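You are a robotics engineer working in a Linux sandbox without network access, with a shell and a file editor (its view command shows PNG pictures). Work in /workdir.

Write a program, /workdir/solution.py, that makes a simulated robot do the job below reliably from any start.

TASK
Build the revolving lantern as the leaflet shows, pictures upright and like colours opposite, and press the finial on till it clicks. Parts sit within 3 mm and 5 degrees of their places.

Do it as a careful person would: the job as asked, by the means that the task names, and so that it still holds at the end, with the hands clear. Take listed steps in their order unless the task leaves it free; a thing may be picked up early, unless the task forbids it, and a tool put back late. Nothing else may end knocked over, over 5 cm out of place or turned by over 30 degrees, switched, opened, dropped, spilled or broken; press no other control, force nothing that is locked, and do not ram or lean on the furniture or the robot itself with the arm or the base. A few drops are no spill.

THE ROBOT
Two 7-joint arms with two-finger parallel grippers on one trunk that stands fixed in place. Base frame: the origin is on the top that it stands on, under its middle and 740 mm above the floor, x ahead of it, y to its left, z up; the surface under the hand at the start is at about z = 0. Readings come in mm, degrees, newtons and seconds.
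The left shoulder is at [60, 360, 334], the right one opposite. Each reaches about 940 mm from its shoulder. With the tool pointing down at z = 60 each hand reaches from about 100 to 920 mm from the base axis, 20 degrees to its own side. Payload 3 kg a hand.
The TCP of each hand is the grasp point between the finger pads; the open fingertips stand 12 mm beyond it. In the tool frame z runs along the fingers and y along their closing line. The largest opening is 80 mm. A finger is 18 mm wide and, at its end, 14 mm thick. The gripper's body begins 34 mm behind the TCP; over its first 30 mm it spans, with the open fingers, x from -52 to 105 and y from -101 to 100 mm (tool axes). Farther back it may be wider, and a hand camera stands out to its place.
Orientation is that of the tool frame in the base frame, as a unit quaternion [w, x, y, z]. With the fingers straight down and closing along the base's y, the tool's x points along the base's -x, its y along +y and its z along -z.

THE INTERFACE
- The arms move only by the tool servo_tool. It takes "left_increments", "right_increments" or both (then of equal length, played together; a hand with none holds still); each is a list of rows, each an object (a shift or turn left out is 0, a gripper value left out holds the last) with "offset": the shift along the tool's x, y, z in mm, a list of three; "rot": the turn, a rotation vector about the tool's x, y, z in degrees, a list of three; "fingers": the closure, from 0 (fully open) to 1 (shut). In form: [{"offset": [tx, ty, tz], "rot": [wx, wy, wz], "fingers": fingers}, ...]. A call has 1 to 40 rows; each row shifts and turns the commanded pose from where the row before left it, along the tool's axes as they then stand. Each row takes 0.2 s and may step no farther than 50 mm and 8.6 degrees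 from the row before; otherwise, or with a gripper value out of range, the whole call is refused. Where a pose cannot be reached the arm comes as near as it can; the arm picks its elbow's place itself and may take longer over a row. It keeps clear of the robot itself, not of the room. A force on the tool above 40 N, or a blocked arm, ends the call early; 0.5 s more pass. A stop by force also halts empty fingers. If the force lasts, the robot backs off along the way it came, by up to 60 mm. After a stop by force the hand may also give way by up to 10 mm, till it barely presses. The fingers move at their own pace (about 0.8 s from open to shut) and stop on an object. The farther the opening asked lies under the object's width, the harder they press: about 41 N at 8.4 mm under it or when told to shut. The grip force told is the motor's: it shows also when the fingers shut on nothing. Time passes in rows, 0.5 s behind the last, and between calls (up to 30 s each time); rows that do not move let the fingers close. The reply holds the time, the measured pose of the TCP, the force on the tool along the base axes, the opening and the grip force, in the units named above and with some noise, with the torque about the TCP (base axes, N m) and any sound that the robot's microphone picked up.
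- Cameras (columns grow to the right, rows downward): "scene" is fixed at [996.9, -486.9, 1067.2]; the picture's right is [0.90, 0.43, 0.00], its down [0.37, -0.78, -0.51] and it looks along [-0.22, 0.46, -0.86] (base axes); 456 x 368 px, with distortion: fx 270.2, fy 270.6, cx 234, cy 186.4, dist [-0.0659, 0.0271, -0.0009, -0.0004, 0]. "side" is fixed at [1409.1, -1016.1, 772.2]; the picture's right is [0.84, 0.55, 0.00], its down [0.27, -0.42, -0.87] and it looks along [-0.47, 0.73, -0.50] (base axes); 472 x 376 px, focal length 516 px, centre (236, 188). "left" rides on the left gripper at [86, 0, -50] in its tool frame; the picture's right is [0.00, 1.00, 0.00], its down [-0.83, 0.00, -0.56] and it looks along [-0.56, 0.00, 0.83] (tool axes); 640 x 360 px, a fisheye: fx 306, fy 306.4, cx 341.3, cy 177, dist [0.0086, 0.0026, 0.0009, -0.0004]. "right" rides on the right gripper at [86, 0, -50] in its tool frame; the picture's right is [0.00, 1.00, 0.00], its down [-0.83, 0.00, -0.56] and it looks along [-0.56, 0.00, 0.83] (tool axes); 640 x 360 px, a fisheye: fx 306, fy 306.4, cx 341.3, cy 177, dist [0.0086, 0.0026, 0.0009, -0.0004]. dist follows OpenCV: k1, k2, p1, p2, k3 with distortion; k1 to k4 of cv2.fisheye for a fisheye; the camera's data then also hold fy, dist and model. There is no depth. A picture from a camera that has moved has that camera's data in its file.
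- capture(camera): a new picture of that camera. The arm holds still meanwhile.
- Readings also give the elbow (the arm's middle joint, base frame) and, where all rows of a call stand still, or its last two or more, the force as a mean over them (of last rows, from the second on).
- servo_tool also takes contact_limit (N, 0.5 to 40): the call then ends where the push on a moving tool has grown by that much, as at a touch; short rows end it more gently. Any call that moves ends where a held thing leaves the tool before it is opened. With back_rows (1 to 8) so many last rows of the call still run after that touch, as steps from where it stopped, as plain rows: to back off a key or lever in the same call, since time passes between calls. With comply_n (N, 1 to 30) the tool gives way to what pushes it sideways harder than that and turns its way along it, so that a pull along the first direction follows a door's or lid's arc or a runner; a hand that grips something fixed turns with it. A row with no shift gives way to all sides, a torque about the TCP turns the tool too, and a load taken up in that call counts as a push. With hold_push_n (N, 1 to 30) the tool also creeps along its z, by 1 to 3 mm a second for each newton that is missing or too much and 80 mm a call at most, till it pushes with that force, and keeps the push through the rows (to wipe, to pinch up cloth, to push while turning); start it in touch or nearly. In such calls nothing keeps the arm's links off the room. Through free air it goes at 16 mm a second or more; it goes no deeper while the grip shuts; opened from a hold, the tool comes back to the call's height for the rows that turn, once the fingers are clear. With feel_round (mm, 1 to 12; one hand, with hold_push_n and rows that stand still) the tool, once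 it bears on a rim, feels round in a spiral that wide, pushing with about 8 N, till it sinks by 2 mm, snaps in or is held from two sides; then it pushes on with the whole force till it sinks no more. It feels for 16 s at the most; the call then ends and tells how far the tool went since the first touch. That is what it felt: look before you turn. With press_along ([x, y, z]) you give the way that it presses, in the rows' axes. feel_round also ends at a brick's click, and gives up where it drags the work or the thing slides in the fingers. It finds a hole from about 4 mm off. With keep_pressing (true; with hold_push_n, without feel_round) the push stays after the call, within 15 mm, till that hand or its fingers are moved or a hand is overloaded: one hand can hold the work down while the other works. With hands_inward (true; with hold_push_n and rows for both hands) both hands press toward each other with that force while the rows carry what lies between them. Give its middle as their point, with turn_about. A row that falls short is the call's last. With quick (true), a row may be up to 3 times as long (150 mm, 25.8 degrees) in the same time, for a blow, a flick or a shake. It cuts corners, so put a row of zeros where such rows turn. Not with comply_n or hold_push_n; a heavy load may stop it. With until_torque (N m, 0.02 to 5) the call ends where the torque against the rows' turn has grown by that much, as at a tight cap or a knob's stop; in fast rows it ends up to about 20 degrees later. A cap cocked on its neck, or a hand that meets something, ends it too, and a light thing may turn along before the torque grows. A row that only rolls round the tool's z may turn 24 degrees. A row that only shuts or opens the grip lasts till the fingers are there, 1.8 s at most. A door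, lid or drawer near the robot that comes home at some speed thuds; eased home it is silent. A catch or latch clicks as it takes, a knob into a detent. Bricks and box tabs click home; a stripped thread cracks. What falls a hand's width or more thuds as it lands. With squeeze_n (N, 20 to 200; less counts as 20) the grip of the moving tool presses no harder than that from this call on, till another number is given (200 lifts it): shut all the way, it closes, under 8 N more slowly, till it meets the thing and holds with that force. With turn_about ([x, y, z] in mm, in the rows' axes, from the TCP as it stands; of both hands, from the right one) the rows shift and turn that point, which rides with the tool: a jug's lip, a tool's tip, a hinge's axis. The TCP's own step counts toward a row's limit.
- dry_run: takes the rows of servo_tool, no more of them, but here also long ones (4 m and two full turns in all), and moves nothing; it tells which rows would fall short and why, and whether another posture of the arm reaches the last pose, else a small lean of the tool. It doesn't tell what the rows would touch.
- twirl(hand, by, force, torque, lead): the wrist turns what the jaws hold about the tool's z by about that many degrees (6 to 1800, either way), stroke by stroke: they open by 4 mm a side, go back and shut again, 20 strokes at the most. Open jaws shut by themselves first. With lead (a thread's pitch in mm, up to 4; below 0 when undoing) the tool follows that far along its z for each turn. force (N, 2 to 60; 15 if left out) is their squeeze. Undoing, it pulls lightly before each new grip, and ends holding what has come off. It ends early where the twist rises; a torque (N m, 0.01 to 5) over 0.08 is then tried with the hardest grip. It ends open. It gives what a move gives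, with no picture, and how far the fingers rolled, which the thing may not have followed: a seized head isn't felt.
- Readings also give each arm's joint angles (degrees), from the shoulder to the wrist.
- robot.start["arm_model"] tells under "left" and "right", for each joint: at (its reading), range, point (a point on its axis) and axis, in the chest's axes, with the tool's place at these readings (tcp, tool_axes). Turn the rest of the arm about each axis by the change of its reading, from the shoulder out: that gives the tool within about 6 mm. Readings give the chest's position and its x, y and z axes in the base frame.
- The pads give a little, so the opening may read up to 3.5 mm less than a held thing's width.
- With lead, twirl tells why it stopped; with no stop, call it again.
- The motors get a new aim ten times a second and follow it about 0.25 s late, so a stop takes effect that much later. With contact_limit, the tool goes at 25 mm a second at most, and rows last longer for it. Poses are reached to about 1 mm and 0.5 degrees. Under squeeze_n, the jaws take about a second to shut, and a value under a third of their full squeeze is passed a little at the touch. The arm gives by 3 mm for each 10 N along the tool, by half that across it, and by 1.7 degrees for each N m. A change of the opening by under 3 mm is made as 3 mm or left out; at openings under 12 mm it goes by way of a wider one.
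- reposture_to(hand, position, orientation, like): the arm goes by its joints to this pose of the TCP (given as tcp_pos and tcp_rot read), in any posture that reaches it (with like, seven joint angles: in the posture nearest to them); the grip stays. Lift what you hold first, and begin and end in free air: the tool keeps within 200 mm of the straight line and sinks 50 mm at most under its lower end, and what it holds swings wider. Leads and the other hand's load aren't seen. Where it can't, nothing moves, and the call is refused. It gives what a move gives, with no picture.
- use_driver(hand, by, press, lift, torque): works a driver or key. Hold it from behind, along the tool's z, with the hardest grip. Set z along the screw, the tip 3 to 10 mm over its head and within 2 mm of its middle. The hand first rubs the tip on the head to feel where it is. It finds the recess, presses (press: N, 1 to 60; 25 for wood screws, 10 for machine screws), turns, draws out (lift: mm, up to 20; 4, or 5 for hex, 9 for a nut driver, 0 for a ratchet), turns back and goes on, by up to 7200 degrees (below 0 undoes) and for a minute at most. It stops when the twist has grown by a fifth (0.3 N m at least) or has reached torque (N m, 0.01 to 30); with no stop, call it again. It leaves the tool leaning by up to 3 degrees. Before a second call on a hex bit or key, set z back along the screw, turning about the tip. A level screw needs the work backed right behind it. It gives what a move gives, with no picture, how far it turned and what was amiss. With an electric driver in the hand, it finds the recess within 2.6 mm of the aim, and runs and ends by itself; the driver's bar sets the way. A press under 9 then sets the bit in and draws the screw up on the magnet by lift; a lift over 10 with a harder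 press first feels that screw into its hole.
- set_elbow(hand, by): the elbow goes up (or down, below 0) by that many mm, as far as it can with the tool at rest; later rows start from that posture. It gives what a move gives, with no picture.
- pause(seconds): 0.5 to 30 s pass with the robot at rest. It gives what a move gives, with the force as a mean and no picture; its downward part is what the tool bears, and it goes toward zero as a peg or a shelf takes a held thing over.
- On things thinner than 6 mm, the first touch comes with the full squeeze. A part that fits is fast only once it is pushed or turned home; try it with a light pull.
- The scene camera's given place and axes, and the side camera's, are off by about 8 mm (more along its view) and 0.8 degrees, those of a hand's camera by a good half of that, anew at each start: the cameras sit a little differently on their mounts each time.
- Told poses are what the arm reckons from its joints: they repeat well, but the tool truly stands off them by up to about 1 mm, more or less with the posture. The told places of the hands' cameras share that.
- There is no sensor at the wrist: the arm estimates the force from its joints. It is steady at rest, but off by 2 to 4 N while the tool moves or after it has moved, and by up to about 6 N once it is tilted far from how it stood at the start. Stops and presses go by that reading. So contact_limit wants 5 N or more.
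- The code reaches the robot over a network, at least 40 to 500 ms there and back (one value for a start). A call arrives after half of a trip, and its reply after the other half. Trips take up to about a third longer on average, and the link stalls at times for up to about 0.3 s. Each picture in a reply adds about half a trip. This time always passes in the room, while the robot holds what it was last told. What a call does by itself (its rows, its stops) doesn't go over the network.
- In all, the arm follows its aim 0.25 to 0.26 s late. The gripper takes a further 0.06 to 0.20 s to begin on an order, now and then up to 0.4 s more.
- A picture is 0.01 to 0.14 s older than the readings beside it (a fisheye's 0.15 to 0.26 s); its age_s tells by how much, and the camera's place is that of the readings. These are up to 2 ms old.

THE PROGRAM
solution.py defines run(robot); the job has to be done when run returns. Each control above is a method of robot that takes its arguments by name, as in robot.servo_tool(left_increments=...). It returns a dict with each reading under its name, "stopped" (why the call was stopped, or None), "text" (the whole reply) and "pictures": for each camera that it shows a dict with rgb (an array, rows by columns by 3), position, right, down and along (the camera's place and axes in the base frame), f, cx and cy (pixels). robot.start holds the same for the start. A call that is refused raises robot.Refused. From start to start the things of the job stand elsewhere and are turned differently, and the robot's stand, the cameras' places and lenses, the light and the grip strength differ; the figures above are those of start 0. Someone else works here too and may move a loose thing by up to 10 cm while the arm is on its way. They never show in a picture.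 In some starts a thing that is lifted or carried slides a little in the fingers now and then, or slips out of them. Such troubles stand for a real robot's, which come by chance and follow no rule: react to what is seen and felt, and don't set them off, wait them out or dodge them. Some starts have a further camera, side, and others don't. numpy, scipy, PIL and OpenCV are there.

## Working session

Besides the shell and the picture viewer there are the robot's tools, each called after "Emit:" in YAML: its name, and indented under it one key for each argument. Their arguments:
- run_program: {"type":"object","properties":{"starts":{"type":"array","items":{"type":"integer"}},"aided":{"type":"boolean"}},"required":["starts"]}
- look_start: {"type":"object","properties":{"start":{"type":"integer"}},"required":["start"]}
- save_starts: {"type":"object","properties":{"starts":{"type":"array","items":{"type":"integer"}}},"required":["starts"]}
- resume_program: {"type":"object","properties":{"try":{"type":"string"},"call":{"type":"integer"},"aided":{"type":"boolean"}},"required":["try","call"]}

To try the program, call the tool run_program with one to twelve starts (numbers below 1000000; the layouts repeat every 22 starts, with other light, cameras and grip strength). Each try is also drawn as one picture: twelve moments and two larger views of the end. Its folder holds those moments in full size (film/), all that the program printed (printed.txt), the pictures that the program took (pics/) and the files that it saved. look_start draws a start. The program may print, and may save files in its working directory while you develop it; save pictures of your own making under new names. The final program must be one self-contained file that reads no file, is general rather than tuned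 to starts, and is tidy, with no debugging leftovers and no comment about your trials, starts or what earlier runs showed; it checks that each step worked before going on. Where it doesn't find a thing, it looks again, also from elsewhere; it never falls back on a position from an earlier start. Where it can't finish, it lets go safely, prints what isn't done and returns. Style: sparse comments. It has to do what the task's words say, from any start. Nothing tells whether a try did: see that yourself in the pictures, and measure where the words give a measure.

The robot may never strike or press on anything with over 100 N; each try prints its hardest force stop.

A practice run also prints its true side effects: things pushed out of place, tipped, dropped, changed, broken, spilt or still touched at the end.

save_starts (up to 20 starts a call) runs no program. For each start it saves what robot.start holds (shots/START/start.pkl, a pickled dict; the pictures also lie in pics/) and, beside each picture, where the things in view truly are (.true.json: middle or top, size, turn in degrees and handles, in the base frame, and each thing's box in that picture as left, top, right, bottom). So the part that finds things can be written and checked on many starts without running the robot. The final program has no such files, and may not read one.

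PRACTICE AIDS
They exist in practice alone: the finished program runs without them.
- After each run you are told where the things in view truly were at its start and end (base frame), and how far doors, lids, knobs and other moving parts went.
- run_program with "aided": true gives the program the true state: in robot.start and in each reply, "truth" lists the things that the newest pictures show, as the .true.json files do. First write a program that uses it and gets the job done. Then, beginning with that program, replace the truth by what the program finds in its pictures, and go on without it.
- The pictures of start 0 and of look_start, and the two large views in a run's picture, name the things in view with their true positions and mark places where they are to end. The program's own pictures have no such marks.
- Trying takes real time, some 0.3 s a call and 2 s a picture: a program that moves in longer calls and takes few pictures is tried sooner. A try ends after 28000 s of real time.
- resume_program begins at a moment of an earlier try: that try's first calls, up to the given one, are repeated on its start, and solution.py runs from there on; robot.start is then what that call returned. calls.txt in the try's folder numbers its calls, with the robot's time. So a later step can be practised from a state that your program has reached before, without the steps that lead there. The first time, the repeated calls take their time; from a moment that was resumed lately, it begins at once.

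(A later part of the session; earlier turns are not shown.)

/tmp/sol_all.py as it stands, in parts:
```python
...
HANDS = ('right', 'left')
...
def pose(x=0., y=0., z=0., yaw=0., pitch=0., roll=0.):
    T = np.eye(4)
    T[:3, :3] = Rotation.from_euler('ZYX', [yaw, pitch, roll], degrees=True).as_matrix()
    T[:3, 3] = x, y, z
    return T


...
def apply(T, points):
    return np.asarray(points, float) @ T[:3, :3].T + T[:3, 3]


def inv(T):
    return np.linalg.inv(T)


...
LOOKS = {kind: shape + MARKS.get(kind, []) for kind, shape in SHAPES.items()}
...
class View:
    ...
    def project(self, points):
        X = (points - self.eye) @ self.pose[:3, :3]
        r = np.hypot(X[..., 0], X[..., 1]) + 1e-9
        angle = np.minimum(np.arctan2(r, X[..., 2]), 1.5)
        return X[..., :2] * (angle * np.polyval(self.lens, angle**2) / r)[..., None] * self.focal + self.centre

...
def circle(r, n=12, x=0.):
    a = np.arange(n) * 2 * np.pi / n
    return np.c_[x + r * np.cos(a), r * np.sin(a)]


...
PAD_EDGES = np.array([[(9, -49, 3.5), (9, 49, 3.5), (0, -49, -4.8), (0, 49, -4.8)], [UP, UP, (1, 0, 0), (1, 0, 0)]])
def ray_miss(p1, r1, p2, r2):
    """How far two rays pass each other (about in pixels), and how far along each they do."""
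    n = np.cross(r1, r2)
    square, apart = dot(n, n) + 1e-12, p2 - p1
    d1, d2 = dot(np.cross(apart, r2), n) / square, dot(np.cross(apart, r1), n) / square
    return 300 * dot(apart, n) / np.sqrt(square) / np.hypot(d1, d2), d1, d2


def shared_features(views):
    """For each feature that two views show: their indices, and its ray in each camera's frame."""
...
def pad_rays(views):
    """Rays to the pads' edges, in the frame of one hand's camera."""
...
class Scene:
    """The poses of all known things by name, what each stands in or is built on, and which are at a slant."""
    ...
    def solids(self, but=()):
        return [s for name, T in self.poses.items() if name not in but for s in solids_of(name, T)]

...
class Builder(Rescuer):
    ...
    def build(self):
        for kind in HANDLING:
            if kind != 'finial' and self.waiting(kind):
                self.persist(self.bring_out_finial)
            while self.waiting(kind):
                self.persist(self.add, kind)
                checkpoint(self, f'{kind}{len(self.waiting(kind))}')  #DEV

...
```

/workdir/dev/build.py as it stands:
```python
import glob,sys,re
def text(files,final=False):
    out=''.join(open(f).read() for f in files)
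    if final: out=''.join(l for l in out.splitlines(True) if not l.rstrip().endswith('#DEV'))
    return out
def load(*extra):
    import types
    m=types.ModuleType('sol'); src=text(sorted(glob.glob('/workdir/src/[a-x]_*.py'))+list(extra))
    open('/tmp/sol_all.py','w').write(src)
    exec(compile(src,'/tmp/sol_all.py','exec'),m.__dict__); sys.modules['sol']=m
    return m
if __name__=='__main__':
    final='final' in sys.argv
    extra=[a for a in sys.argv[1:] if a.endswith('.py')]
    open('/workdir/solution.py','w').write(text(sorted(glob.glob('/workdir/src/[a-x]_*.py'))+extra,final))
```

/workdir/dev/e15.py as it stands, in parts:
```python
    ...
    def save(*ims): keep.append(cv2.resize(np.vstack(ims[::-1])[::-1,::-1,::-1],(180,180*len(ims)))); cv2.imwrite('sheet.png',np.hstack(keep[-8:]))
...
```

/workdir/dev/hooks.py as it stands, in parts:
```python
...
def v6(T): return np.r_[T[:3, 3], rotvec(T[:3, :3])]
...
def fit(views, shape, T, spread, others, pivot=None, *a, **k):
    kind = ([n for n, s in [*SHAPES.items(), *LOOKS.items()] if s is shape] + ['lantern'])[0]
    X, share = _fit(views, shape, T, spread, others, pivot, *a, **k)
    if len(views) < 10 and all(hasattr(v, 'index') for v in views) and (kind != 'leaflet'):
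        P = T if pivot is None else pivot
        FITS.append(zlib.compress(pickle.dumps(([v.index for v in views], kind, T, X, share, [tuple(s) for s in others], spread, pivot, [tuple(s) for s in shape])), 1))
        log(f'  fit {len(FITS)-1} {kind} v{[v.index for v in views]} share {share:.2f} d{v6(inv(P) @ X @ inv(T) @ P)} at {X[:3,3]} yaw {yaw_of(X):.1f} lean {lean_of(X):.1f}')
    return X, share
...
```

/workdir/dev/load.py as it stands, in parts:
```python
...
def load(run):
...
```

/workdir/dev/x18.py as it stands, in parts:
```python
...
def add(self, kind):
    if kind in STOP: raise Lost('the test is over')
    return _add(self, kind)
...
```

```bash
cd /workdir; sed -n '305,$p' runs/077_start138/log.txt | grep -v "finial v" | cut -c1-190 | awk '/fit [0-9]+ light v\[[0-9]+, [0-9]+, /{n++; if(n>4) next} {print}' | head -150
```

```text
  view 15 left
  view 16 right
  fit 171 lantern v[15, 16] share 0.44 d[-0.63 -0.16  0.41 -0.03  0.01  0.02] at [652.88  46.3    0.41] yaw 60.7 lean 0.0
  fit 172 lantern v[15, 16] share 0.35 d[ 0.03  6.18  2.26  0.04  0.05 -0.13] at [647.68  49.98   2.26] yaw 60.5 lean 0.1
  fit 173 lantern v[16] share 0.87 d[ 1.44 -0.23 -0.21 -0.01  0.01 -0.02] at [653.78  47.45   0.2 ] yaw 60.7 lean 0.0
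  fit 174 light v[15, 16] share 0.10 d[-0.07 -0.05 -0.49 -0.    0.05 -0.  ] at [653.74  47.58  51.23] yaw -104.4 lean 0.2
  fit 175 light v[15, 16] share 0.07 d[-0.31  0.1   0.44 -0.01  0.01 -0.01] at [653.35  47.41  26.37] yaw -104.4 lean 0.2
  fit 176 light v[15, 16] share 0.03 d[-2.76 -0.06  2.05  0.   -2.24  0.  ] at [655.2   49.08  27.6 ] yaw -104.3 lean 2.2
  fit 177 light v[15, 16] share 0.04 d[-0.27  0.04  0.25 -0.    0.18 -0.  ] at [653.37  47.34  34.53] yaw -104.4 lean 0.3
  fit 178 light v[15, 16] share 0.04 d[-0.92 -0.02 -1.51  0.   -1.06  0.  ] at [655.09  49.01  39.48] yaw -104.4 lean 1.1
  fit 179 light v[15, 16] share 0.13 d[ 0.2  -0.06 -4.42  0.    2.    0.  ] at [654.65  48.49  46.41] yaw -104.3 lean 2.0
  fit 180 light v[15, 16] share 0.17 d[-0.02 -0.02 -4.1  -0.   -2.72 -0.  ] at [656.19  50.14  50.08] yaw -104.3 lean 2.7
  fit 181 light v[15, 16] share 0.18 d[-2.34 -0.07 -1.39  0.   -2.89  0.  ] at [656.17  50.05  50.51] yaw -104.3 lean 2.9
  fit 182 light v[15, 16] share 0.21 d[-5.11 -0.02  0.68  0.   -0.14  0.  ] at [655.92  49.88  51.1 ] yaw -104.4 lean 0.2
  fit 183 light v[15, 16] share 0.07 d[-3.24 -0.02  1.53 -0.    0.4  -0.  ] at [654.44  48.35  55.65] yaw -104.4 lean 0.5
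  fit 184 light v[15, 16] share 0.02 d[-1.91 -0.01  1.38 -0.    0.27 -0.  ] at [653.82  47.74  60.61] yaw -104.4 lean 0.3
  [105 203.8] servo l  p[652.2  45.6  53.7] F[1.1 0.9 0.9] M[-0.22  0.06  0.18] g36.3  
  [106 205.0] pause l  p[652.1  45.6  53.7] F[0.9 1.  0.5] M[-0.24  0.06  0.19] g36.1  
  view 17 left
  view 18 right
  fit 185 lantern v[17, 18] share 0.46 d[-0.12 -0.17  0.13 -0.01  0.01 -0.01] at [652.97  46.11   0.55] yaw 60.7 lean 0.0
  fit 186 lantern v[17, 18] share 0.44 d[ 0.87  6.35  4.23 -0.08  0.05 -0.04] at [647.76  50.17   4.64] yaw 60.6 lean 0.1
  fit 187 lantern v[18] share 0.87 d[ 1.49  0.01 -0.4  -0.01  0.01 -0.02] at [653.69  47.42   0.15] yaw 60.6 lean 0.0
  fit 188 light v[17, 18] share 0.21 d[-0.71 -0.17 -0.58  0.    0.06  0.  ] at [653.65  46.66  31.72] yaw -104.4 lean 0.4
  fit 189 light v[17, 18] share 0.04 d[ 0.65  0.19  0.24 -0.01  0.58 -0.01] at [651.98  45.48   7.96] yaw -104.4 lean 0.7
  fit 190 light v[17, 18] share 0.05 d[ 1.08  0.01  0.63 -0.    1.62 -0.  ] at [651.21  44.41  11.93] yaw -104.4 lean 1.7
  fit 191 light v[17, 18] share 0.05 d[-0.82 -0.02 -0.89  0.   -1.03  0.  ] at [654.23  47.47  15.91] yaw -104.4 lean 1.1
  fit 192 light v[17, 18] share 0.07 d[ 0.32  0.   -2.3  -0.   -0.97 -0.  ] at [654.15  47.45  21.72] yaw -104.4 lean 1.0
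  fit 193 light v[17, 18] share 0.11 d[-0.54 -0.04 -3.74 -0.   -0.38 -0.  ] at [655.02  48.28  26.26] yaw -104.4 lean 0.5
  fit 194 light v[17, 18] share 0.31 d[-0.14 -0.01 -4.39  0.   -0.12  0.  ] at [654.98  48.28  31.01] yaw -104.4 lean 0.4
  fit 195 light v[17, 18] share 0.30 d[-2.68 -0.04 -1.46  0.   -0.01  0.  ] at [655.03  48.25  31.12] yaw -104.4 lean 0.4
  fit 196 light v[17, 18] share 0.30 d[-5.27 -0.01  1.54  0.    0.25  0.  ] at [655.01  48.23  31.15] yaw -104.4 lean 0.5
  fit 197 light v[17, 18] share 0.06 d[-1.31 -0.03  1.   -0.    0.3  -0.  ] at [653.13  46.32  38.12] yaw -104.4 lean 0.5
  fit 198 light v[17, 18] share 0.07 d[-4.97 -0.01  2.51 -0.    0.55 -0.  ] at [654.4   47.6   38.61] yaw -104.4 lean 0.7
  [109 208.1] servo l  p[651.8  44.3  47.1] F[1.5 0.8 1.2] M[-0.02  0.17  0.17] g36.1  
  [110 209.4] servo l {'contact_limit': 7} p[652.   45.6  40.6] F[0.  1.5 5.8] M[-0.08  0.25  0.16] g36.1  
  [111 210.6] pause l  p[652.   45.6  40.6] F[0.2 1.1 6.4] M[-0.01  0.33  0.1 ] g36.1  
  view 19 left
  view 20 right
  fit 199 lantern v[19, 20] share 0.43 d[ 0.61 -0.41  0.02 -0.01  0.01 -0.02] at [653.63  46.45   0.57] yaw 60.6 lean 0.0
  fit 200 lantern v[19, 20] share 0.49 d[ 1.95  5.75  4.63 -0.1   0.02  0.02] at [648.91  50.63   5.17] yaw 60.7 lean 0.1
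  fit 201 lantern v[20] share 0.87 d[ 1.85 -0.42 -0.4  -0.01  0.02 -0.01] at [654.9   47.85   0.17] yaw 60.6 lean 0.0
  fit 202 light v[19, 20] share 0.36 d[-0.52 -0.19 -0.26  0.   -0.    0.  ] at [653.96  47.03  18.47] yaw -104.5 lean 0.1
  fit 203 light v[19, 20] share 0.00 d[0. 0. 0. 0. 0. 0.] at [653.42  46.76  -5.39] yaw -104.5 lean 0.1
  fit 204 light v[19, 20] share 0.00 d[-0.  0.  0.  0.  0.  0.] at [653.42  46.76  -1.39] yaw -104.5 lean 0.1
  fit 205 light v[19, 20] share 0.00 d[-0.  0.  0.  0.  0.  0.] at [653.42  46.76   2.61] yaw -104.5 lean 0.1
  fit 206 light v[19, 20] share 0.10 d[-0.71  0.02 -2.27 -0.   -1.11 -0.  ] at [655.27  48.67   7.94] yaw -104.5 lean 1.0
  fit 207 light v[19, 20] share 0.10 d[-3.05 -0.05  0.39  0.   -0.54  0.  ] at [655.11  48.41   8.37] yaw -104.5 lean 0.4
  fit 208 light v[19, 20] share 0.34 d[ 1.13  0.01 -3.59  0.   -0.    0.  ] at [654.42  47.8   18.09] yaw -104.5 lean 0.1
  fit 209 light v[19, 20] share 0.35 d[-1.31 -0.03 -0.54  0.    0.07  0.  ] at [654.36  47.67  18.18] yaw -104.5 lean 0.2
  fit 210 light v[19, 20] share 0.35 d[-3.78 -0.07  2.51  0.    0.09  0.  ] at [654.34  47.6   18.26] yaw -104.5 lean 0.2
  fit 211 light v[19, 20] share 0.15 d[-3.32  0.   -0.89 -0.    0.71 -0.  ] at [655.47  48.86  25.13] yaw -104.5 lean 0.9
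  fit 212 light v[19, 20] share 0.15 d[-5.59 -0.01  2.2  -0.    1.39 -0.  ] at [655.25  48.62  25.29] yaw -104.5 lean 1.5
   SHORT light -0.08946827736824758 [0.38 0.61]
  [114 213.9] servo l  p[652.   45.7  40.5] F[1.2 0.5 1.7] M[-0.03  0.24  0.13] g56.2  
  [115 215.4] servo l  p[651.2  45.7  83.4] F[ 0.3 -0.5  0.4] M[-0.07  0.14 -0.11] g56.2  
  [116 216.7] pause l  p[651.4  45.5  83.3] F[ 0.3 -0.4  0.3] M[-0.09  0.13 -0.11] g56.2  
  view 21 left
  view 22 right
  fit 213 lantern v[21, 22] share 0.45 d[ 0.38 -0.22 -0.01 -0.01  0.01  0.02] at [654.01  46.67   0.56] yaw 60.7 lean 0.0
  fit 214 lantern v[21, 22] share 0.30 d[0.81 5.93 0.67 0.   0.06 0.01] at [648.85  50.06   1.24] yaw 60.6 lean 0.1
  fit 215 lantern v[22] share 0.87 d[ 1.36 -0.12 -0.41 -0.02  0.01  0.  ] at [654.78  47.8    0.15] yaw 60.7 lean 0.0
  fit 216 light v[21, 22] share 0.29 d[-0.59  0.62 -0.08 -0.04 -0.11  0.  ] at [654.76  47.09  18.48] yaw -104.4 lean 0.1
  fit 217 light v[21, 22] share 0.29 d[-1.51  0.44 -1.44  0.06 -0.7   0.  ] at [654.81  48.03  18.12] yaw -104.4 lean 0.7
  fit 218 light v[21, 22] share 0.45 d[-2.12 -4.64 -0.85  0.12 -1.23  0.  ] at [650.06  49.99  22.71] yaw -104.4 lean 1.2
  fit 219 light v[21, 22] share 0.60 d[-1.51 -5.28 -2.69  0.04 -1.68 -0.  ] at [649.33  49.71  24.86] yaw -104.4 lean 1.7
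  fit 220 light v[21, 22] share 0.52 d[-0.09 -5.53 -4.48  0.13 -3.05 -0.  ] at [648.82  48.82  27.06] yaw -104.4 lean 3.1
   CHECK 0.6 [-1.78 -5.29  6.3 ] 1.6845899475340695
  fit 221 light v[21, 22] share 0.61 d[-0.09 -0.04 -0.48 -0.75 -0.25 -0.01] at [649.21  49.8   24.39] yaw -104.4 lean 2.1
TROUBLE the light does not sit right
  [119 219.6] servo l  p[651.4  45.5  83.3] F[ 0.3 -0.4  0.4] M[-0.09  0.14 -0.11] g68.2  
  [120 221.7] servo l  p[651.3  45.4 133.9] F[ 0.3 -0.7  0.6] M[-0.04 -0.02 -0.18] g68.2  
PLANS [('light', 'l', 0, 0.93)]
JOB light left 0 0.93 tilt 0
  [121 223.5] servo l  p[651.3  45.3 133.8] F[ 0.4 -0.8  0.7] M[-0.03 -0.01 -0.19] g56.2  
ROUTE right 25 1
  [122 225.2] repos r  p[ 672.  -271.9  319.8] F[1.7 0.1 2.1] M[-0.03  0.27 -0.01] g80.0  
  [123 227.6] repos r  p[ 519.9 -469.7  439.4] F[-0.6  0.2  1.4] M[-0.1  -0.04 -0.13] g80.0  
ROUTE left 25 1
  [124 229.5] repos l  p[650.   49.8 102.7] F[ 0.5  1.3 -0.1] M[-0.25  0.12 -0.02] g56.2  
  [125 230.7] pause l  p[649.8  49.9 102.3] F[ 0.6  1.2 -0.1] M[-0.24  0.13 -0.02] g56.2  
  view 23 left
  fit 222 lantern v[23] share 0.81 d[ 6.43 -1.36 -0.87 -0.59 -0.78 -0.17] at [646.17  43.83  23.52] yaw -104.6 lean 3.0
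  [127 232.4] servo l  p[647.1  44.4  70.6] F[0.4 0.1 0.5] M[-0.16  0.06  0.  ] g56.2  
  [128 234.4] servo l {'contact_limit': 8} p[647.1  44.2  42.2] F[-0.6 -0.6  1.4] M[-0.11  0.04  0.04] g56.2  
  [129 236.2] servo l  p[646.7  44.6  42.5] F[-0.5 -1.1  4. ] M[-0.05  0.02  0.03] g37.1  
  [130 237.9] servo l  p[646.3  44.6  66.7] F[ 0.3 -0.6  0.2] M[-0.24  0.04 -0.06] g37.1  
  [131 239.3] servo l  p[646.9  44.2 101.6] F[ 1.3 -0.9 -0.2] M[-0.07  0.37  0.12] g37.1  
ROUTE left 25 1
  [132 240.4] repos l  p[654.3  46.4  71.4] F[ 0.  -0.9  1. ] M[-0.15 -0.07 -0.03] g37.1  
NOTE witness 0.69 [  65.67 -245.07   92.35]
ROUTE right 25 1
  [133 243.6] repos r  p[ 694.3 -102.9  137.8] F[-0.4 -2.1  2.2] M[ 0.06  0.07 -0.06] g80.0  
  [134 244.8] pause r  p[ 694.3 -103.4  138. ] F[-0.3 -2.   2.4] M[ 0.05  0.02 -0.07] g80.0  
  view 24 left
  view 25 right
  fit 223 lantern v[24, 25] share 0.40 d[ 3.23  5.17 -0.38 -0.01  0.01  0.06] at [651.09  52.03  -0.38] yaw 60.7 lean 0.0
  fit 224 lantern v[24, 25] share 0.46 d[-3.18  9.8   1.75 -0.02 -0.08 -0.13] at [643.91  48.71   1.75] yaw 60.5 lean 0.1
  fit 225 lantern v[25] share 0.09 d[ 0.32 -1.73 -1.78  0.01  0.   -0.  ] at [645.58  48.13  -0.03] yaw 60.5 lean 0.1
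  fit 226 light v[24, 25] share 0.08 d[ 0.02 -0.03  0.06 -0.   -0.06  0.  ] at [654.23  46.5   51.84] yaw -104.2 lean 0.7
  fit 227 light v[24, 25] share 0.02 d[-0.95 -0.04 -1.37  0.   -2.3   0.  ] at [655.55  48.82  29.31] yaw -104.2 lean 2.9
  fit 228 light v[24, 25] share 0.02 d[ 0.18 -0.02  0.34  0.    0.52  0.  ] at [653.96  46.04  31.55] yaw -104.2 lean 0.2
  fit 229 light v[24, 25] share 0.03 d[-0.76  0.01 -1.45 -0.   -1.99 -0.  ] at [655.16  48.24  37.38] yaw -104.2 lean 2.6
  fit 230 light v[24, 25] share 0.12 d[-1.24  0.01 -3.79 -0.    4.62 -0.  ] at [653.57  45.41  43.77] yaw -104.2 lean 4.1
  fit 231 light v[24, 25] share 0.15 d[-0.75 -0.   -0.05 -0.    4.99 -0.  ] at [653.43  45.12  44.03] yaw -104.2 lean 4.4
  fit 232 light v[24, 25] share 0.11 d[-0.34  0.    0.6   0.   -3.35  0.  ] at [655.02  47.98  47.35] yaw -104.2 lean 3.9
  fit 233 light v[24, 25] share 0.08 d[-0.48 -0.01  1.84  0.    0.28  0.  ] at [654.4   46.85  50.05] yaw -104.2 lean 0.4
  fit 234 light v[24, 25] share 0.04 d[-0.63 -0.   -0.22  0.    0.12  0.  ] at [654.5   47.03  56.12] yaw -104.2 lean 0.5
  fit 235 light v[24, 25] share 0.07 d[ 0.51  0.06 -0.12  0.   -2.34  0.  ] at [654.13  46.49  60.03] yaw -104.2 lean 2.9
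  fit 236 light v[24, 25] share 0.04 d[-0.09  0.   -0.18  0.    0.15  0.  ] at [654.24  46.58  64.08] yaw -104.2 lean 0.5
  [137 248.2] servo l  p[643.9  49.2  52. ] F[ 0.9 -0.5  0.8] M[-0.01  0.09  0.01] g37.1  
  [138 249.4] pause l  p[643.7  48.7  51.8] F[ 0.9 -0.7  0.7] M[-0.01  0.08  0.01] g37.1  
  view 26 left
  view 27 right
  fit 237 lantern v[26, 27] share 0.47 d[-0.12  0.21  0.02 -0.01 -0.02  0.02] at [643.67  48.71   1.77] yaw 60.5 lean 0.0
  fit 238 lantern v[26, 27] share 0.48 d[-0.14  0.23  0.05 -0.05 -0.09  0.06] at [643.64  48.7    1.8 ] yaw 60.6 lean 0.1
  fit 239 lantern v[27] share 0.08 d[ 0.01 -0.02  0.12  0.    0.   -0.  ] at [643.69  48.71   1.9 ] yaw 60.5 lean 0.0
  fit 240 light v[26, 27] share 0.07 d[ 0.09 -0.05  0.21 -0.   -0.04  0.  ] at [643.85  48.55  32.53] yaw -104.2 lean 0.2
  fit 241 light v[26, 27] share 0.03 d[-0.64  0.01 -1.26 -0.   -0.91 -0.  ] at [644.48  49.82  10.  ] yaw -104.2 lean 0.9
  fit 242 light v[26, 27] share 0.05 d[ 0.35  0.01  0.12 -0.    0.93 -0.  ] at [643.36  47.8   12.62] yaw -104.2 lean 1.0
  fit 243 light v[26, 27] share 0.03 d[-0.83  0.01 -1.71 -0.   -1.47 -0.  ] at [644.68  50.18  18.45] yaw -104.2 lean 1.5
  fit 244 light v[26, 27] share 0.14 d[-2.05 -0.01 -3.69  0.    5.57 -0.  ] at [643.38  47.84  24.55] yaw -104.2 lean 5.6
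  fit 245 light v[26, 27] share 0.12 d[-1.05 -0.01 -2.14 -0.   -1.08 -0.  ] at [644.61  50.03  26.87] yaw -104.2 lean 1.1
  fit 246 light v[26, 27] share 0.09 d[-0.37  0.01  0.73 -0.   -0.88 -0.  ] at [644.19  49.27  28.01] yaw -104.2 lean 0.9
  fit 247 light v[26, 27] share 0.08 d[-0.17  0.02  1.89  0.   -0.57  0.  ] at [644.01  48.95  30.85] yaw -104.2 lean 0.6
  fit 248 light v[26, 27] share 0.03 d[-0.14 -0.01 -0.97  0.   -0.76  0.  ] at [644.02  48.94  37.71] yaw -104.2 lean 0.8
  fit 249 light v[26, 27] share 0.05 d[ 0.33  0.    0.55 -0.   -0.69  0.  ] at [643.75  48.47  40.2 ] yaw -104.2 lean 0.7
  fit 250 light v[26, 27] share 0.19 d[ 0.34  0.04 -2.43  0.   -2.07  0.  ] at [643.76  48.62  47.18] yaw -104.2 lean 2.1
NOTE slid [-0.1 -0.  14.4]
  [141 253.6] servo l  p[646.   48.2  45.6] F[-5.6  0.9 27.1] M[ 0.6   0.56 -0.03] g37.1  
  [142 255.0] servo l {'contact_limit': 7} p[646.   48.1  43.3] F[ 0.4 -1.6  0.9] M[-0.05  0.15  0.  ] g36.7 stopped in row 3 (left hand): the force on the tool changed by as much as w 
  [143 255.9] servo l  p[645.5  48.4  43.4] F[ 1.2 -1.9  2.5] M[-0.01  0.16 -0.03] g36.7  
  [144 257.1] pause l  p[645.5  48.5  43.4] F[ 1.8 -2.2  3.2] M[-0.01  0.16 -0.04] g36.7  
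  view 28 left
  view 29 right
  fit 251 lantern v[28, 29] share 0.42 d[0.91 1.12 0.31 0.01 0.   0.07] at [643.14  50.05   2.08] yaw 60.6 lean 0.0
  fit 252 lantern v[28, 29] share 0.47 d[ 1.08  1.31  0.38 -0.05 -0.09  0.11] at [643.06  50.3    2.15] yaw 60.7 lean 0.1
  fit 253 lantern v[29] share 0.10 d[-0.01 -0.07  0.03  0.    0.   -0.  ] at [643.2   50.01   2.11] yaw 60.6 lean 0.0
  fit 254 light v[28, 29] share 0.05 d[-0.04  0.01 -0.07  0.    0.03  0.  ] at [645.48  48.31  38.85] yaw -104.5 lean 0.1
  fit 255 light v[28, 29] share 0.05 d[-0.38  0.01 -0.35  0.   -0.82  0.  ] at [645.85  48.98  15.11] yaw -104.5 lean 0.7
  fit 256 light v[28, 29] share 0.08 d[-0.65 -0.   -2.22  0.   -1.17  0.  ] at [646.08  49.37  20.97] yaw -104.5 lean 1.1
  fit 257 light v[28, 29] share 0.13 d[ 0.33  0.06 -0.05  0.   -0.35  0.  ] at [645.31  48.13  22.84] yaw -104.5 lean 0.3
  fit 258 light v[28, 29] share 0.13 d[ 0.42 -0.04  2.85  0.    3.08  0.  ] at [644.8   47.    23.99] yaw -104.5 lean 3.2
  fit 259 light v[28, 29] share 0.10 d[ 1.05  0.06 -2.92 -0.   -3.17  0.  ] at [645.29  48.12  33.76] yaw -104.5 lean 3.1
  fit 260 light v[28, 29] share 0.16 d[ 1.13  0.02  0.2   0.   -2.3   0.  ] at [645.06  47.6   34.63] yaw -104.5 lean 2.2
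  fit 261 light v[28, 29] share 0.11 d[-0.94 -0.04  4.13 -0.    4.66 -0.  ] at [645.7   48.58  34.65] yaw -104.5 lean 4.8
  fit 262 light v[28, 29] share 0.21 d[-0.39  0.02 -4.64  0.    1.    0.  ] at [645.72  48.81  47.4 ] yaw -104.5 lean 1.1
  fit 263 light v[28, 29] share 0.26 d[ 0.42  0.02 -1.24  0.   -0.15  0.  ] at [645.26  47.97  48.04] yaw -104.5 lean 0.0
  fit 264 light v[28, 29] share 0.19 d[ 0.29 -0.01  2.46 -0.   -0.64 -0.  ] at [645.24  47.84  48.33] yaw -104.5 lean 0.5
NOTE slid [-0.2 -0.3  9.3]
```

```bash
cd /workdir; cat src/f_mounts.py; sed -n 1,76p runs/077_start138/log.txt | grep -v "fit \|repos\|ROUTE\|pause" | cut -c1-600; cat dev/load.py; sed -n 1,119p src/d_view.py
```

```text
# ---------------------------------------------------------------- the cameras' mounts

# Points and directions of the lines where the dark pads meet the white fingers, with the hand wide open.
PAD_EDGES = np.array([[(9, -49, 3.5), (9, 49, 3.5), (0, -49, -4.8), (0, 49, -4.8)], [UP, UP, (1, 0, 0), (1, 0, 0)]])


def ray_miss(p1, r1, p2, r2):
    """How far two rays pass each other (about in pixels), and how far along each they do."""
    n = np.cross(r1, r2)
    square, apart = dot(n, n) + 1e-12, p2 - p1
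    d1, d2 = dot(np.cross(apart, r2), n) / square, dot(np.cross(apart, r1), n) / square
    return 300 * dot(apart, n) / np.sqrt(square) / np.hypot(d1, d2), d1, d2


def shared_features(views):
    """For each feature that two views show: their indices, and its ray in each camera's frame."""
    sift, features = cv2.SIFT_create(contrastThreshold=.015, enable_precise_upscale=True), []
    for v in views:
        points, marks = sift.detectAndCompute(cv2.cvtColor(v.rgb, cv2.COLOR_RGB2GRAY), None)
        small = np.array([p.size < 8 for p in points])
        features.append((v.local_rays(np.array([p.pt for p in points])[small]),
                         np.sqrt(marks / marks.sum(1, keepdims=True))[small]))
    told, pairs = np.array([v.told for v in views]), []
    for i, j in itertools.combinations(range(len(views)), 2):
        (a, marks_a), (b, marks_b) = features[i], features[j]
        unlike = np.sqrt(np.maximum(0, 2 - 2 * marks_a @ marks_b.T))
        m, n = np.nonzero(unlike < .6)
        miss, d1, d2 = ray_miss(told[i, :3, 3], a[m] @ told[i, :3, :3].T, told[j, :3, 3], b[n] @ told[j, :3, :3].T)
        off = (np.abs(miss) > 8) | (np.minimum(d1, d2) < 120)
        unlike[m[off], n[off]] = 2
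        best, (first, second) = unlike.argmin(1), np.partition(unlike, 1, 1)[:, :2].T
        sure = (first < .45) & (first < .75 * second) & (unlike.argmin(0)[best] == np.arange(len(a)))
        pairs += [(i, j, *a[k], *b[best[k]]) for k in np.flatnonzero(sure)]
    pairs = np.array(pairs)
    return (*pairs[:, :2].T.astype(int), pairs[:, 2:5], pairs[:, 5:8])


def pad_rays(views):
    """Rays to the pads' edges, in the frame of one hand's camera."""
    view, (middles, directions) = views[0], PAD_EDGES
    points = middles[:, None] + np.linspace(-5, 5, 7)[:, None] * directions[:, None]
    brightness = np.log(np.median([v.image.mean(2) for v in views], 0) + .05)

    def pixels(p):
        return view.project(apply(view.tool, p))

    shifts = grid(*[np.arange(-10, 10.1, .7)] * 3)[:, None]
    inside, outside = (view.read(brightness, pixels(points.reshape(-1, 3) * [1, k, 1] + shifts)) for k in (.985, 1.015))
    points = points + shifts[np.minimum(outside - inside, .7).sum(1).argmax()]
    normals = unit(pixels(points + .1 * directions[:, None]) - pixels(points)) @ [[0, 1], [-1, 0]]
    normals *= np.sign(dot(normals, pixels(points * [1, 1.01, 1]) - pixels(points)))[..., None]
    offsets = [np.median([trace(v, p, n, np.full(7, 'dark'), 3)[0] for v in views]) for p, n in zip(pixels(points), normals)]
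    return view.local_rays(pixels(points[:, 3]) + normals[:, 3] * np.c_[offsets])


def calibrate(views):
    """How each camera really sits on its hand, from the features that the views share and from its own fingers."""
    i, j, rays_i, rays_j = shared_features(views)
    told, hands = np.array([v.told for v in views]), [HANDS.index(v.hand) for v in views]
    own = [[v for v in views if v.hand == hand] for hand in HANDS]
    pads = [pad_rays(vs) for vs in own]
    # The unknowns: the two mounts, the error of each view, and a shift of each arm as a whole.
    spread = np.array([[5, 5, 5, .5, .5, .5]] * 2 + [[.3, .3, .3, .04, .04, .04]] * len(views) + [[.8] * 6])

    def misses(x):
        d = x.reshape(-1, 6) * spread
        cameras = [inv(vs[0].tool) @ vs[0].told @ twist(mount) for vs, mount in zip(own, d)]
        at_pads = [ray_miss(T[:3, 3], rays @ T[:3, :3].T, *PAD_EDGES)[0] for T, rays in zip(cameras, pads)]
        shifts, d = d[-1].reshape(2, 3)[hands], d[hands] + d[2:-1]
        eyes = told[:, :3, 3] + (told[:, :3, :3] @ d[:, :3, None])[..., 0] + shifts
        R = told[:, :3, :3] @ Rotation.from_rotvec(d[:, 3:], degrees=True).as_matrix()
        a, b = np.einsum('nab,nb->na', R[i], rays_i), np.einsum('nab,nb->na', R[j], rays_j)
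        return np.r_[np.ravel(at_pads), ray_miss(eyes[i], a, eyes[j], b)[0]]

    x, weights = np.zeros(spread.size), np.r_[np.full(8, 100.), np.full(len(i), 6.)]
    for reach in (20, 5, 2.5):
        now = misses(x)
        J = np.array([misses(x + .01 * e) - now for e in np.eye(len(x))]).T / .01
        x += robust_solve(J, -now, weights, x, np.ones(len(x)), reach)
    return {hand: twist(d) for hand, d in zip(HANDS, x.reshape(-1, 6) * spread)}
  [1 1.5] servo r  p[ 622.4 -172.   419.7] F[ 0.8 -0.6 -1. ] M[ 0.    0.2  -0.07] g80.0  
  [2 2.9] servo l  p[565.8 384.7 420. ] F[-0.7  0.   0.7] M[-0.03  0.11 -0.16] g80.0  
NOTE posture [ 7. -0. -7.  0.  0. -0. -0.]
  view 0 right
  view 1 right
  view 2 right
  view 3 right
  view 4 right
  view 5 right
NOTE posture [ 7.  0. -7. -0.  0.  0. -0.]
  view 6 left
  view 7 left
  view 8 left
  view 9 left
  view 10 left
  view 11 left
== survey call 56 t 86.9
SCENE {'leaflet#0': ([550.4, -329.6, 0.0], np.float64(0.0)), 'leaflet#1': ([556.6, 432.4, 0.0], np.float64(-179.8)), 'base': ([653.0, 46.9, 0.0], np.float64(60.6)), 'frame': ([770.9, -359.3, 7.8], np.float64(8.3)), 'roof': ([777.8, -159.3, -0.0], np.float64(-1.2)), 'spindle': ([730.9, 198.7, 6.0], np.float64(90.2)), 'post#0': ([730.8, 238.7, 7.0], np.float64(90.2)), 'post#1': ([730.7, 278.7, 7.0], np.float64(90.2)), 'post#2': ([730.6, 318.7, 7.0], np.float64(90.2)), 'post#3': ([730.4, 358.7, 7.0], np.float64(90.2)), 'post stand': ([730.7, 278.7, -0.0], np.float64(90.2)), 'panel#0': ([851.1, 46
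import pickle,numpy as np,cv2
from sol import *
def load(run):
    vs,fs=pickle.load(open(f'/workdir/runs/{run}/fits.pkl','rb')); V=[]
    import zlib; fs=[pickle.loads(zlib.decompress(f)) if isinstance(f,bytes) else f for f in fs]
    for d in vs:
        if isinstance(d['rgb'],bytes): d['rgb']=cv2.imdecode(np.frombuffer(d['rgb'],np.uint8),1)
        v=View.__new__(View); v.__dict__.update(d); v.fingers=[Solid(*s) for s in d['fingers']]; v.maps={}; v.slack=0.
        v.image=cv2.GaussianBlur((v.rgb/d['grey']).astype(np.float32),(0,0),.6); V.append(v)
    F=[f[:5]+([Solid(*s) for s in f[5]],)+f[6:] for f in fs]
    return {v.index:v for v in V},F


# ---------------------------------------------------------------- pictures

def ramp(x, start, end):
    return np.clip((x - start) / (end - start), 0, 1)


def likeness(paint, rgb):
    """How well colours, given relative to the table's grey, match a paint (0 to 1)."""
    r, g, b = np.moveaxis(np.maximum(rgb, .05), -1, 0)
    warm, blue, bright = np.log(r / g), np.log(b / g), np.maximum(r, g)
    if paint in ('red', 'lacquer'):
        return ramp(warm, .4, .75) * ramp(blue, -.35, -.2) * ramp(bright, .3, .45)
    if paint == 'maroon':
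        return ramp(warm, .14, .32) * ramp(blue, -.25, -.14)
    if paint == 'slit':
        return ramp(warm, .36, .18)
    if paint == 'green':
        return ramp(warm, -.15, -.35)
    if paint in ('wood', 'timber', 'gold', 'fan'):
        return ramp(blue, -.1, -.22) * ramp(warm, 0, .08) * ramp(warm, .8, .55)
    if paint == 'cream':
        return ramp(bright, 1.15, 1.4) * ramp(blue, -.02, -.06) * ramp(warm, .2, .1)
    if paint == 'ivory':
        return ramp(blue, -.04, -.09) * ramp(warm, .18, .11) * ramp(bright, .5, .7)
    if paint == 'colour':
        return ramp(np.hypot(warm, blue), .2, .3)
    if paint == 'white':
        return ramp(np.minimum(g, b), .85, 1.3)
    if paint == 'dark':
        return ramp(bright, .95, .65)
    if paint == 'black':
        return ramp(bright, .6, .35)
    if paint == 'pink':
        return ramp(warm, .2, .3) * ramp(warm, .75, .6) * ramp(blue, -.16, .06) * ramp(bright, .55, .75)
    if paint == 'yellow':
        return ramp(blue, -.48, -.62) * ramp(warm, .6, .45) * ramp(warm, -.15, -.05) * ramp(bright, .55, .75)
    if paint == 'print':
        return np.maximum(ramp(warm, .25, .4), ramp(blue, -.5, -.65))
    return ramp(np.hypot(warm, blue), .2, .1) * ramp(bright, .5, .7)


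CAMERA = pose(86, 0, -50, pitch=-34)


def finger_boxes(gap):
    return [s for y in (-1, 1) for s in (box(9.5, 8, -8, 13, 0, y * (gap / 2 + 7.5)),
                                         box(11, 14, -36, -8, 0, y * (gap / 2 + 15)))]


class View:
    """A picture from a hand's fisheye camera."""

    def __init__(self, picture, hand, tool, gap):
        self.hand, self.tool, self.rgb = hand, tool, picture['rgb']
        self.told = np.eye(4)
        self.told[:3, :3] = Rotation.from_matrix(
            np.array([picture['right'], picture['down'], picture['along']], float).T).as_matrix()
        # The place told with the picture wanders against that of the tool, so it is not used.
        self.told[:3, 3] = (tool @ CAMERA)[:3, 3]
        self.pose, self.slack = self.told, 0.
        self.focal = np.array([picture['f'], picture.get('fy', picture['f'])])
        self.centre = np.array([picture['cx'], picture['cy']])
        self.lens = np.r_[picture['dist'][3::-1], 1]
        self.size = np.array(self.rgb.shape[1::-1])
        self.fingers = placed(tool, finger_boxes(gap))
        self.image = None

    @property
    def eye(self):
        return self.pose[:3, 3]

    def project(self, points):
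        X = (points - self.eye) @ self.pose[:3, :3]
        r = np.hypot(X[..., 0], X[..., 1]) + 1e-9
        angle = np.minimum(np.arctan2(r, X[..., 2]), 1.5)
        return X[..., :2] * (angle * np.polyval(self.lens, angle**2) / r)[..., None] * self.focal + self.centre

    def local_rays(self, pixels):
        x = (pixels - self.centre) / self.focal
        angle = radius = np.linalg.norm(x, axis=-1) + 1e-9
        for _ in range(4):
            angle = radius / np.polyval(self.lens, angle**2)
        return np.concatenate([x * (np.sin(angle) / radius)[..., None], np.cos(angle)[..., None]], -1)

    def rays(self, pixels):
        return self.local_rays(pixels) @ self.pose[:3, :3].T

    def shows(self, pixels, margin=3):
        inside = ((pixels > margin) & (pixels < self.size - 1 - margin)).all(-1)
        return inside & (np.linalg.norm((pixels - self.centre) / self.focal, axis=-1) < 1.04)

    def sees(self, points, solids=(), slack=3.):
        distance = np.linalg.norm(points - self.eye, axis=1)
        first = cast(self.fingers + list(solids), self.eye, unit(points - self.eye)).min(0)
        return self.shows(self.project(points)) & (first > distance - slack)

    def read(self, image, pixels):
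        pixels = pixels.astype(np.float32)
        return cv2.remap(image, pixels[..., 0], pixels[..., 1], cv2.INTER_LINEAR, borderMode=cv2.BORDER_REPLICATE)

    def colours(self, points):
        return self.read(self.image, self.project(points)[None])[0]

    def balance(self, grey):
        """Scales the colours by the table's grey, or by the one given if too little of the table shows."""
        table = grid(np.arange(660, 930, 10), np.arange(-550, 450, 10), [0])
        pixels = self.project(table)
        seen = self.read(self.rgb, pixels[None])[0][self.sees(table)].astype(float)
        seen = seen[np.ptp(seen, axis=1) < .2 * seen.max(1)]
        if len(seen) > 150:
            grey = np.median(seen, 0)
        self.image = cv2.GaussianBlur((self.rgb / grey).astype(np.float32), (0, 0), .6)
        return grey


def grid(*axes):
    return np.array(list(itertools.product(*axes)), float)
```

```bash
cd /workdir/dev; cat > t93.py <<'E'
import build,sys,glob,pickle,time
build.load('/workdir/dev/hooks.py')
import sol; sol.log=lambda *a:0
from load import *
run=sys.argv[1]
V,F=load(run); views=[V[i] for i in range(12)]
d,sc,n=pickle.load(open(f'/workdir/runs/{run}/cp_survey.pkl','rb'))
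print({h:v6(m) for h,m in d['mounts'].items()})
i,j,a,b=shared_features(views)
M=np.zeros((12,12),int); np.add.at(M,(i,j),1); print(M)
for hand in HANDS:
    vs=[v for v in views if v.hand==hand]
    for v in vs: v.pose=v.told
    r=pad_rays(vs); T=inv(vs[0].tool)@vs[0].told
    print(hand,'told',ray_miss(T[:3,3],r@T[:3,:3].T,*PAD_EDGES)[0]); T=T@d['mounts'][hand]
    print(hand,'calib',ray_miss(T[:3,3],r@T[:3,:3].T,*PAD_EDGES)[0])
    print([v6(inv(inv(v.tool)@v.told)@(inv(vs[0].tool)@vs[0].told)).round(2)[3:].tolist() for v in vs])
for v in views: v.pose=v.told@d['mounts'][v.hand]
P=np.array([v.pose for v in views])
m=ray_miss(P[i,:3,3],np.einsum('nab,nb->na',P[i,:3,:3],a),P[j,:3,3],np.einsum('nab,nb->na',P[j,:3,:3],b))[0]
for nm,k in (('rr',j<6),('rl',(i<6)&(j>=6)),('ll',i>=6)): print(nm,k.sum(),np.median(np.abs(m[k])).round(2),(np.abs(m[k])<1).mean().round(2))
s=Scene(); s.__dict__.update(sc)
for v in views: print(v.index,v.hand,[ (round(x[1],2), v6(inv(s.poses[k])@x[0])[:3].round(1).tolist()) for k in ('base','roof') for x in [fit([v],LOOKS[k],s.poses[k],[3,3,.1,.01,.01,1],s.solids([k]))]])
from PIL import Image
W=Image.new('RGB',(1920,720))
for n,k in enumerate((6,7,8,14,15,21)): W.paste(Image.fromarray(V[k].rgb),(n%3*640,n//3*360))
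W.save('../view/m.png')
E
python t93.py 077_start138
```

```text
{'right': array([ 3.43, -1.54,  0.62, -0.16,  0.14, -0.31]), 'left': array([ 5.9 , -3.65,  8.81, -0.49, -0.55, -0.04])}
[[  0  52  67  92  67  36   2  15  24  47  47   3]
 [  0   0  42  55  31  36   8  16  19  23  15   9]
 [  0   0   0  62  38 107   8  12  16  19  25   2]
 [  0   0   0   0  63  27  24  11  19  19  15   4]
 [  0   0   0   0   0  88  15  14  17  24  72  10]
 [  0   0   0   0   0   0   1  12  13   7  25  12]
 [  0   0   0   0   0   0   0  27  32  26  28  18]
 [  0   0   0   0   0   0   0   0  39  49  36  22]
 [  0   0   0   0   0   0   0   0   0  67  12  22]
 [  0   0   0   0   0   0   0   0   0   0  56  13]
 [  0   0   0   0   0   0   0   0   0   0   0  28]
 [  0   0   0   0   0   0   0   0   0   0   0   0]]
right told [ 8.21 10.82  9.44  5.06]
right calib [-0.11 -0.12  0.12  0.1 ]
[[0.0, -0.0, -0.0], [-0.02, 0.02, 0.05], [-0.06, -0.08, -0.02], [0.05, -0.06, -0.01], [0.07, -0.09, -0.04], [0.04, -0.01, -0.0]]
left told [15.93  9.76 26.81 -9.41]
left calib [ 0.06  0.48 -0.15 -0.16]
[[-0.0, -0.0, -0.0], [0.14, -0.01, 0.05], [0.05, -0.09, 0.04], [0.12, -0.13, 0.02], [0.04, 0.03, 0.02], [0.06, -0.12, 0.08]]
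rr 863 0.37 0.76
rl 624 1.25 0.4
ll 475 1.61 0.34
0 right [(0.0, [0.0, -0.0, 0.0]), (0.87, [-1.0, -0.1, -0.0])]
1 right [(0.89, [-0.1, 0.1, -0.0]), (0.7, [-0.8, -1.0, -0.0])]
2 right [(0.61, [0.1, -0.7, -0.0]), (0.65, [-0.2, 0.5, -0.0])]
3 right [(0.77, [0.5, -0.5, 0.0]), (0.83, [-0.2, -0.0, -0.0])]
4 right [(0.92, [1.0, 0.1, -0.0]), (0.86, [0.1, 0.2, -0.0])]
5 right [(0.72, [0.3, 0.1, -0.0]), (0.7, [-0.6, 0.5, -0.0])]
6 left [(0.0, [0.0, -0.0, 0.0]), (0.0, [0.0, 0.0, 0.0])]
7 left [(0.96, [-0.6, 1.2, 0.0]), (0.67, [0.4, -5.5, 0.0])]
8 left [(0.7, [-1.4, -1.0, 0.0]), (0.5, [1.1, -0.5, 0.0])]
9 left [(0.94, [4.1, 0.4, 0.0]), (0.68, [1.4, -0.4, 0.0])]
10 left [(0.84, [-1.3, 0.3, 0.0]), (0.73, [1.2, -3.7, 0.0])]
11 left [(0.91, [-4.8, -2.4, 0.0]), (0.64, [0.1, -5.3, 0.0])]
```

View /workdir/view/m.png

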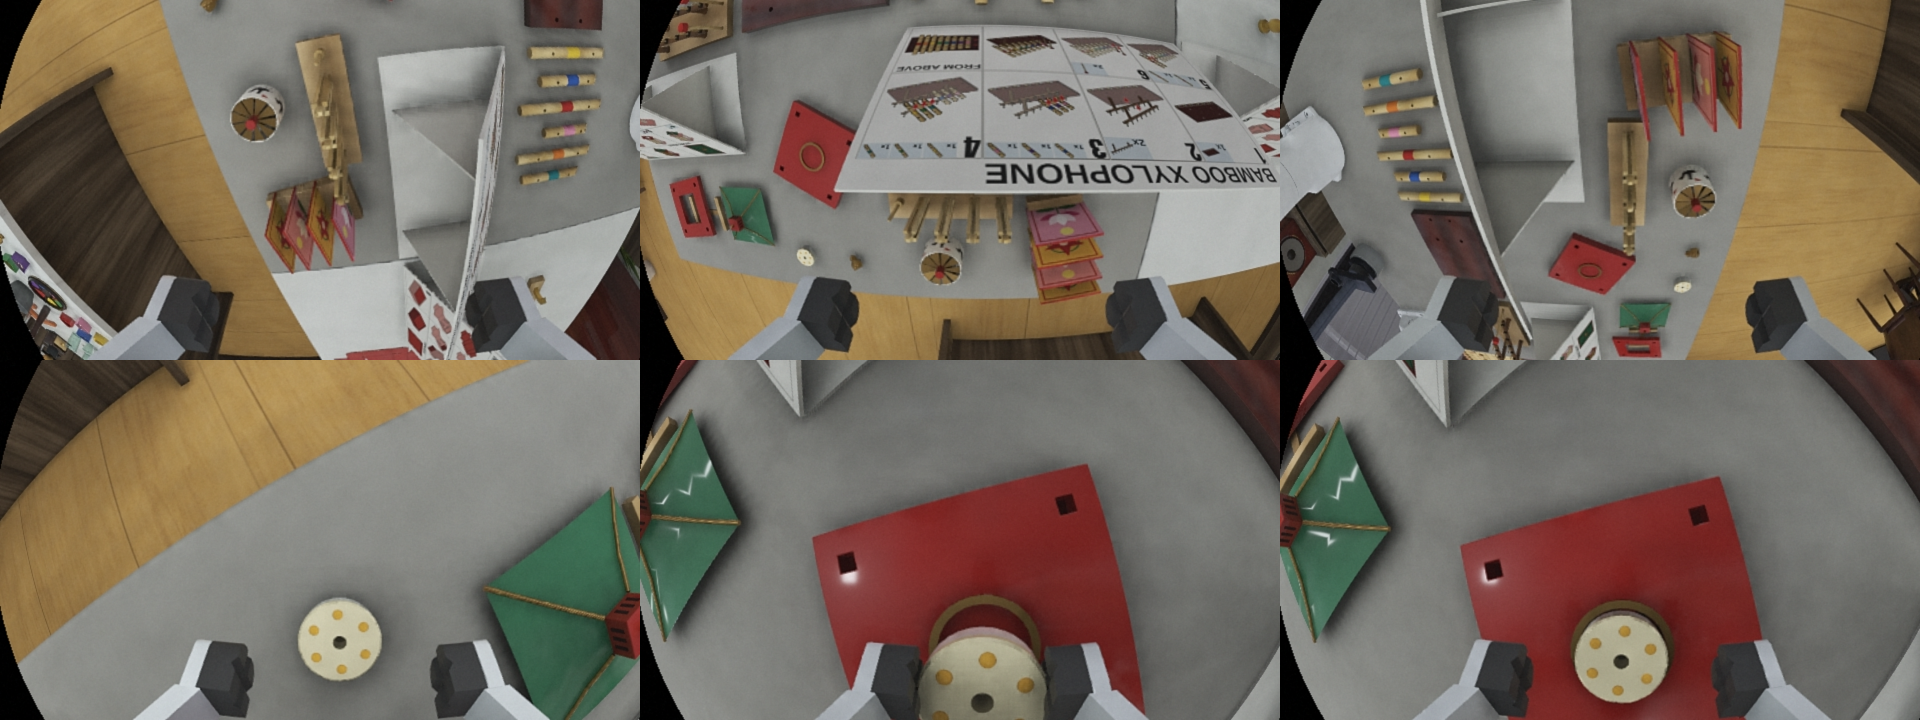

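```bash
cd /workdir/dev; cat > t94.py <<'E'
import build,sys,glob,pickle,time
build.load('/workdir/dev/hooks.py')
import sol; sol.log=lambda *a:0
from load import *
run=sys.argv[1]
V,F=load(run); views=[V[i] for i in range(12)]
from PIL import Image
out=[]
for hand in HANDS:
    vs=[v for v in views if v.hand==hand]
    for v in vs: v.pose=v.told
    r=pad_rays(vs); v=vs[0]
    px=v.project(v.eye+100*r@v.pose[:3,:3].T); p0=v.project(apply(v.tool,PAD_EDGES[0]))
    im=np.median([v.rgb for v in vs],0).astype(np.uint8)[240:360,100:560]; im=cv2.resize(im,None,fx=4,fy=4,interpolation=cv2.INTER_CUBIC)
    for p in px: cv2.circle(im,tuple(int(x) for x in (p-[100,240]+.5)*4),4,(255,0,0),-1)
    for p in p0: cv2.circle(im,tuple(int(x) for x in (p-[100,240]+.5)*4),4,(0,255,0),-1)
    out.append(im)
Image.fromarray(np.vstack(out)).save('../view/m.png')
E
python t94.py 077_start138; ls /workdir/runs/*/cp_survey.pkl | wc -l; ls /workdir/runs/*/fits.pkl | wc -l
```

```text
94
125
```

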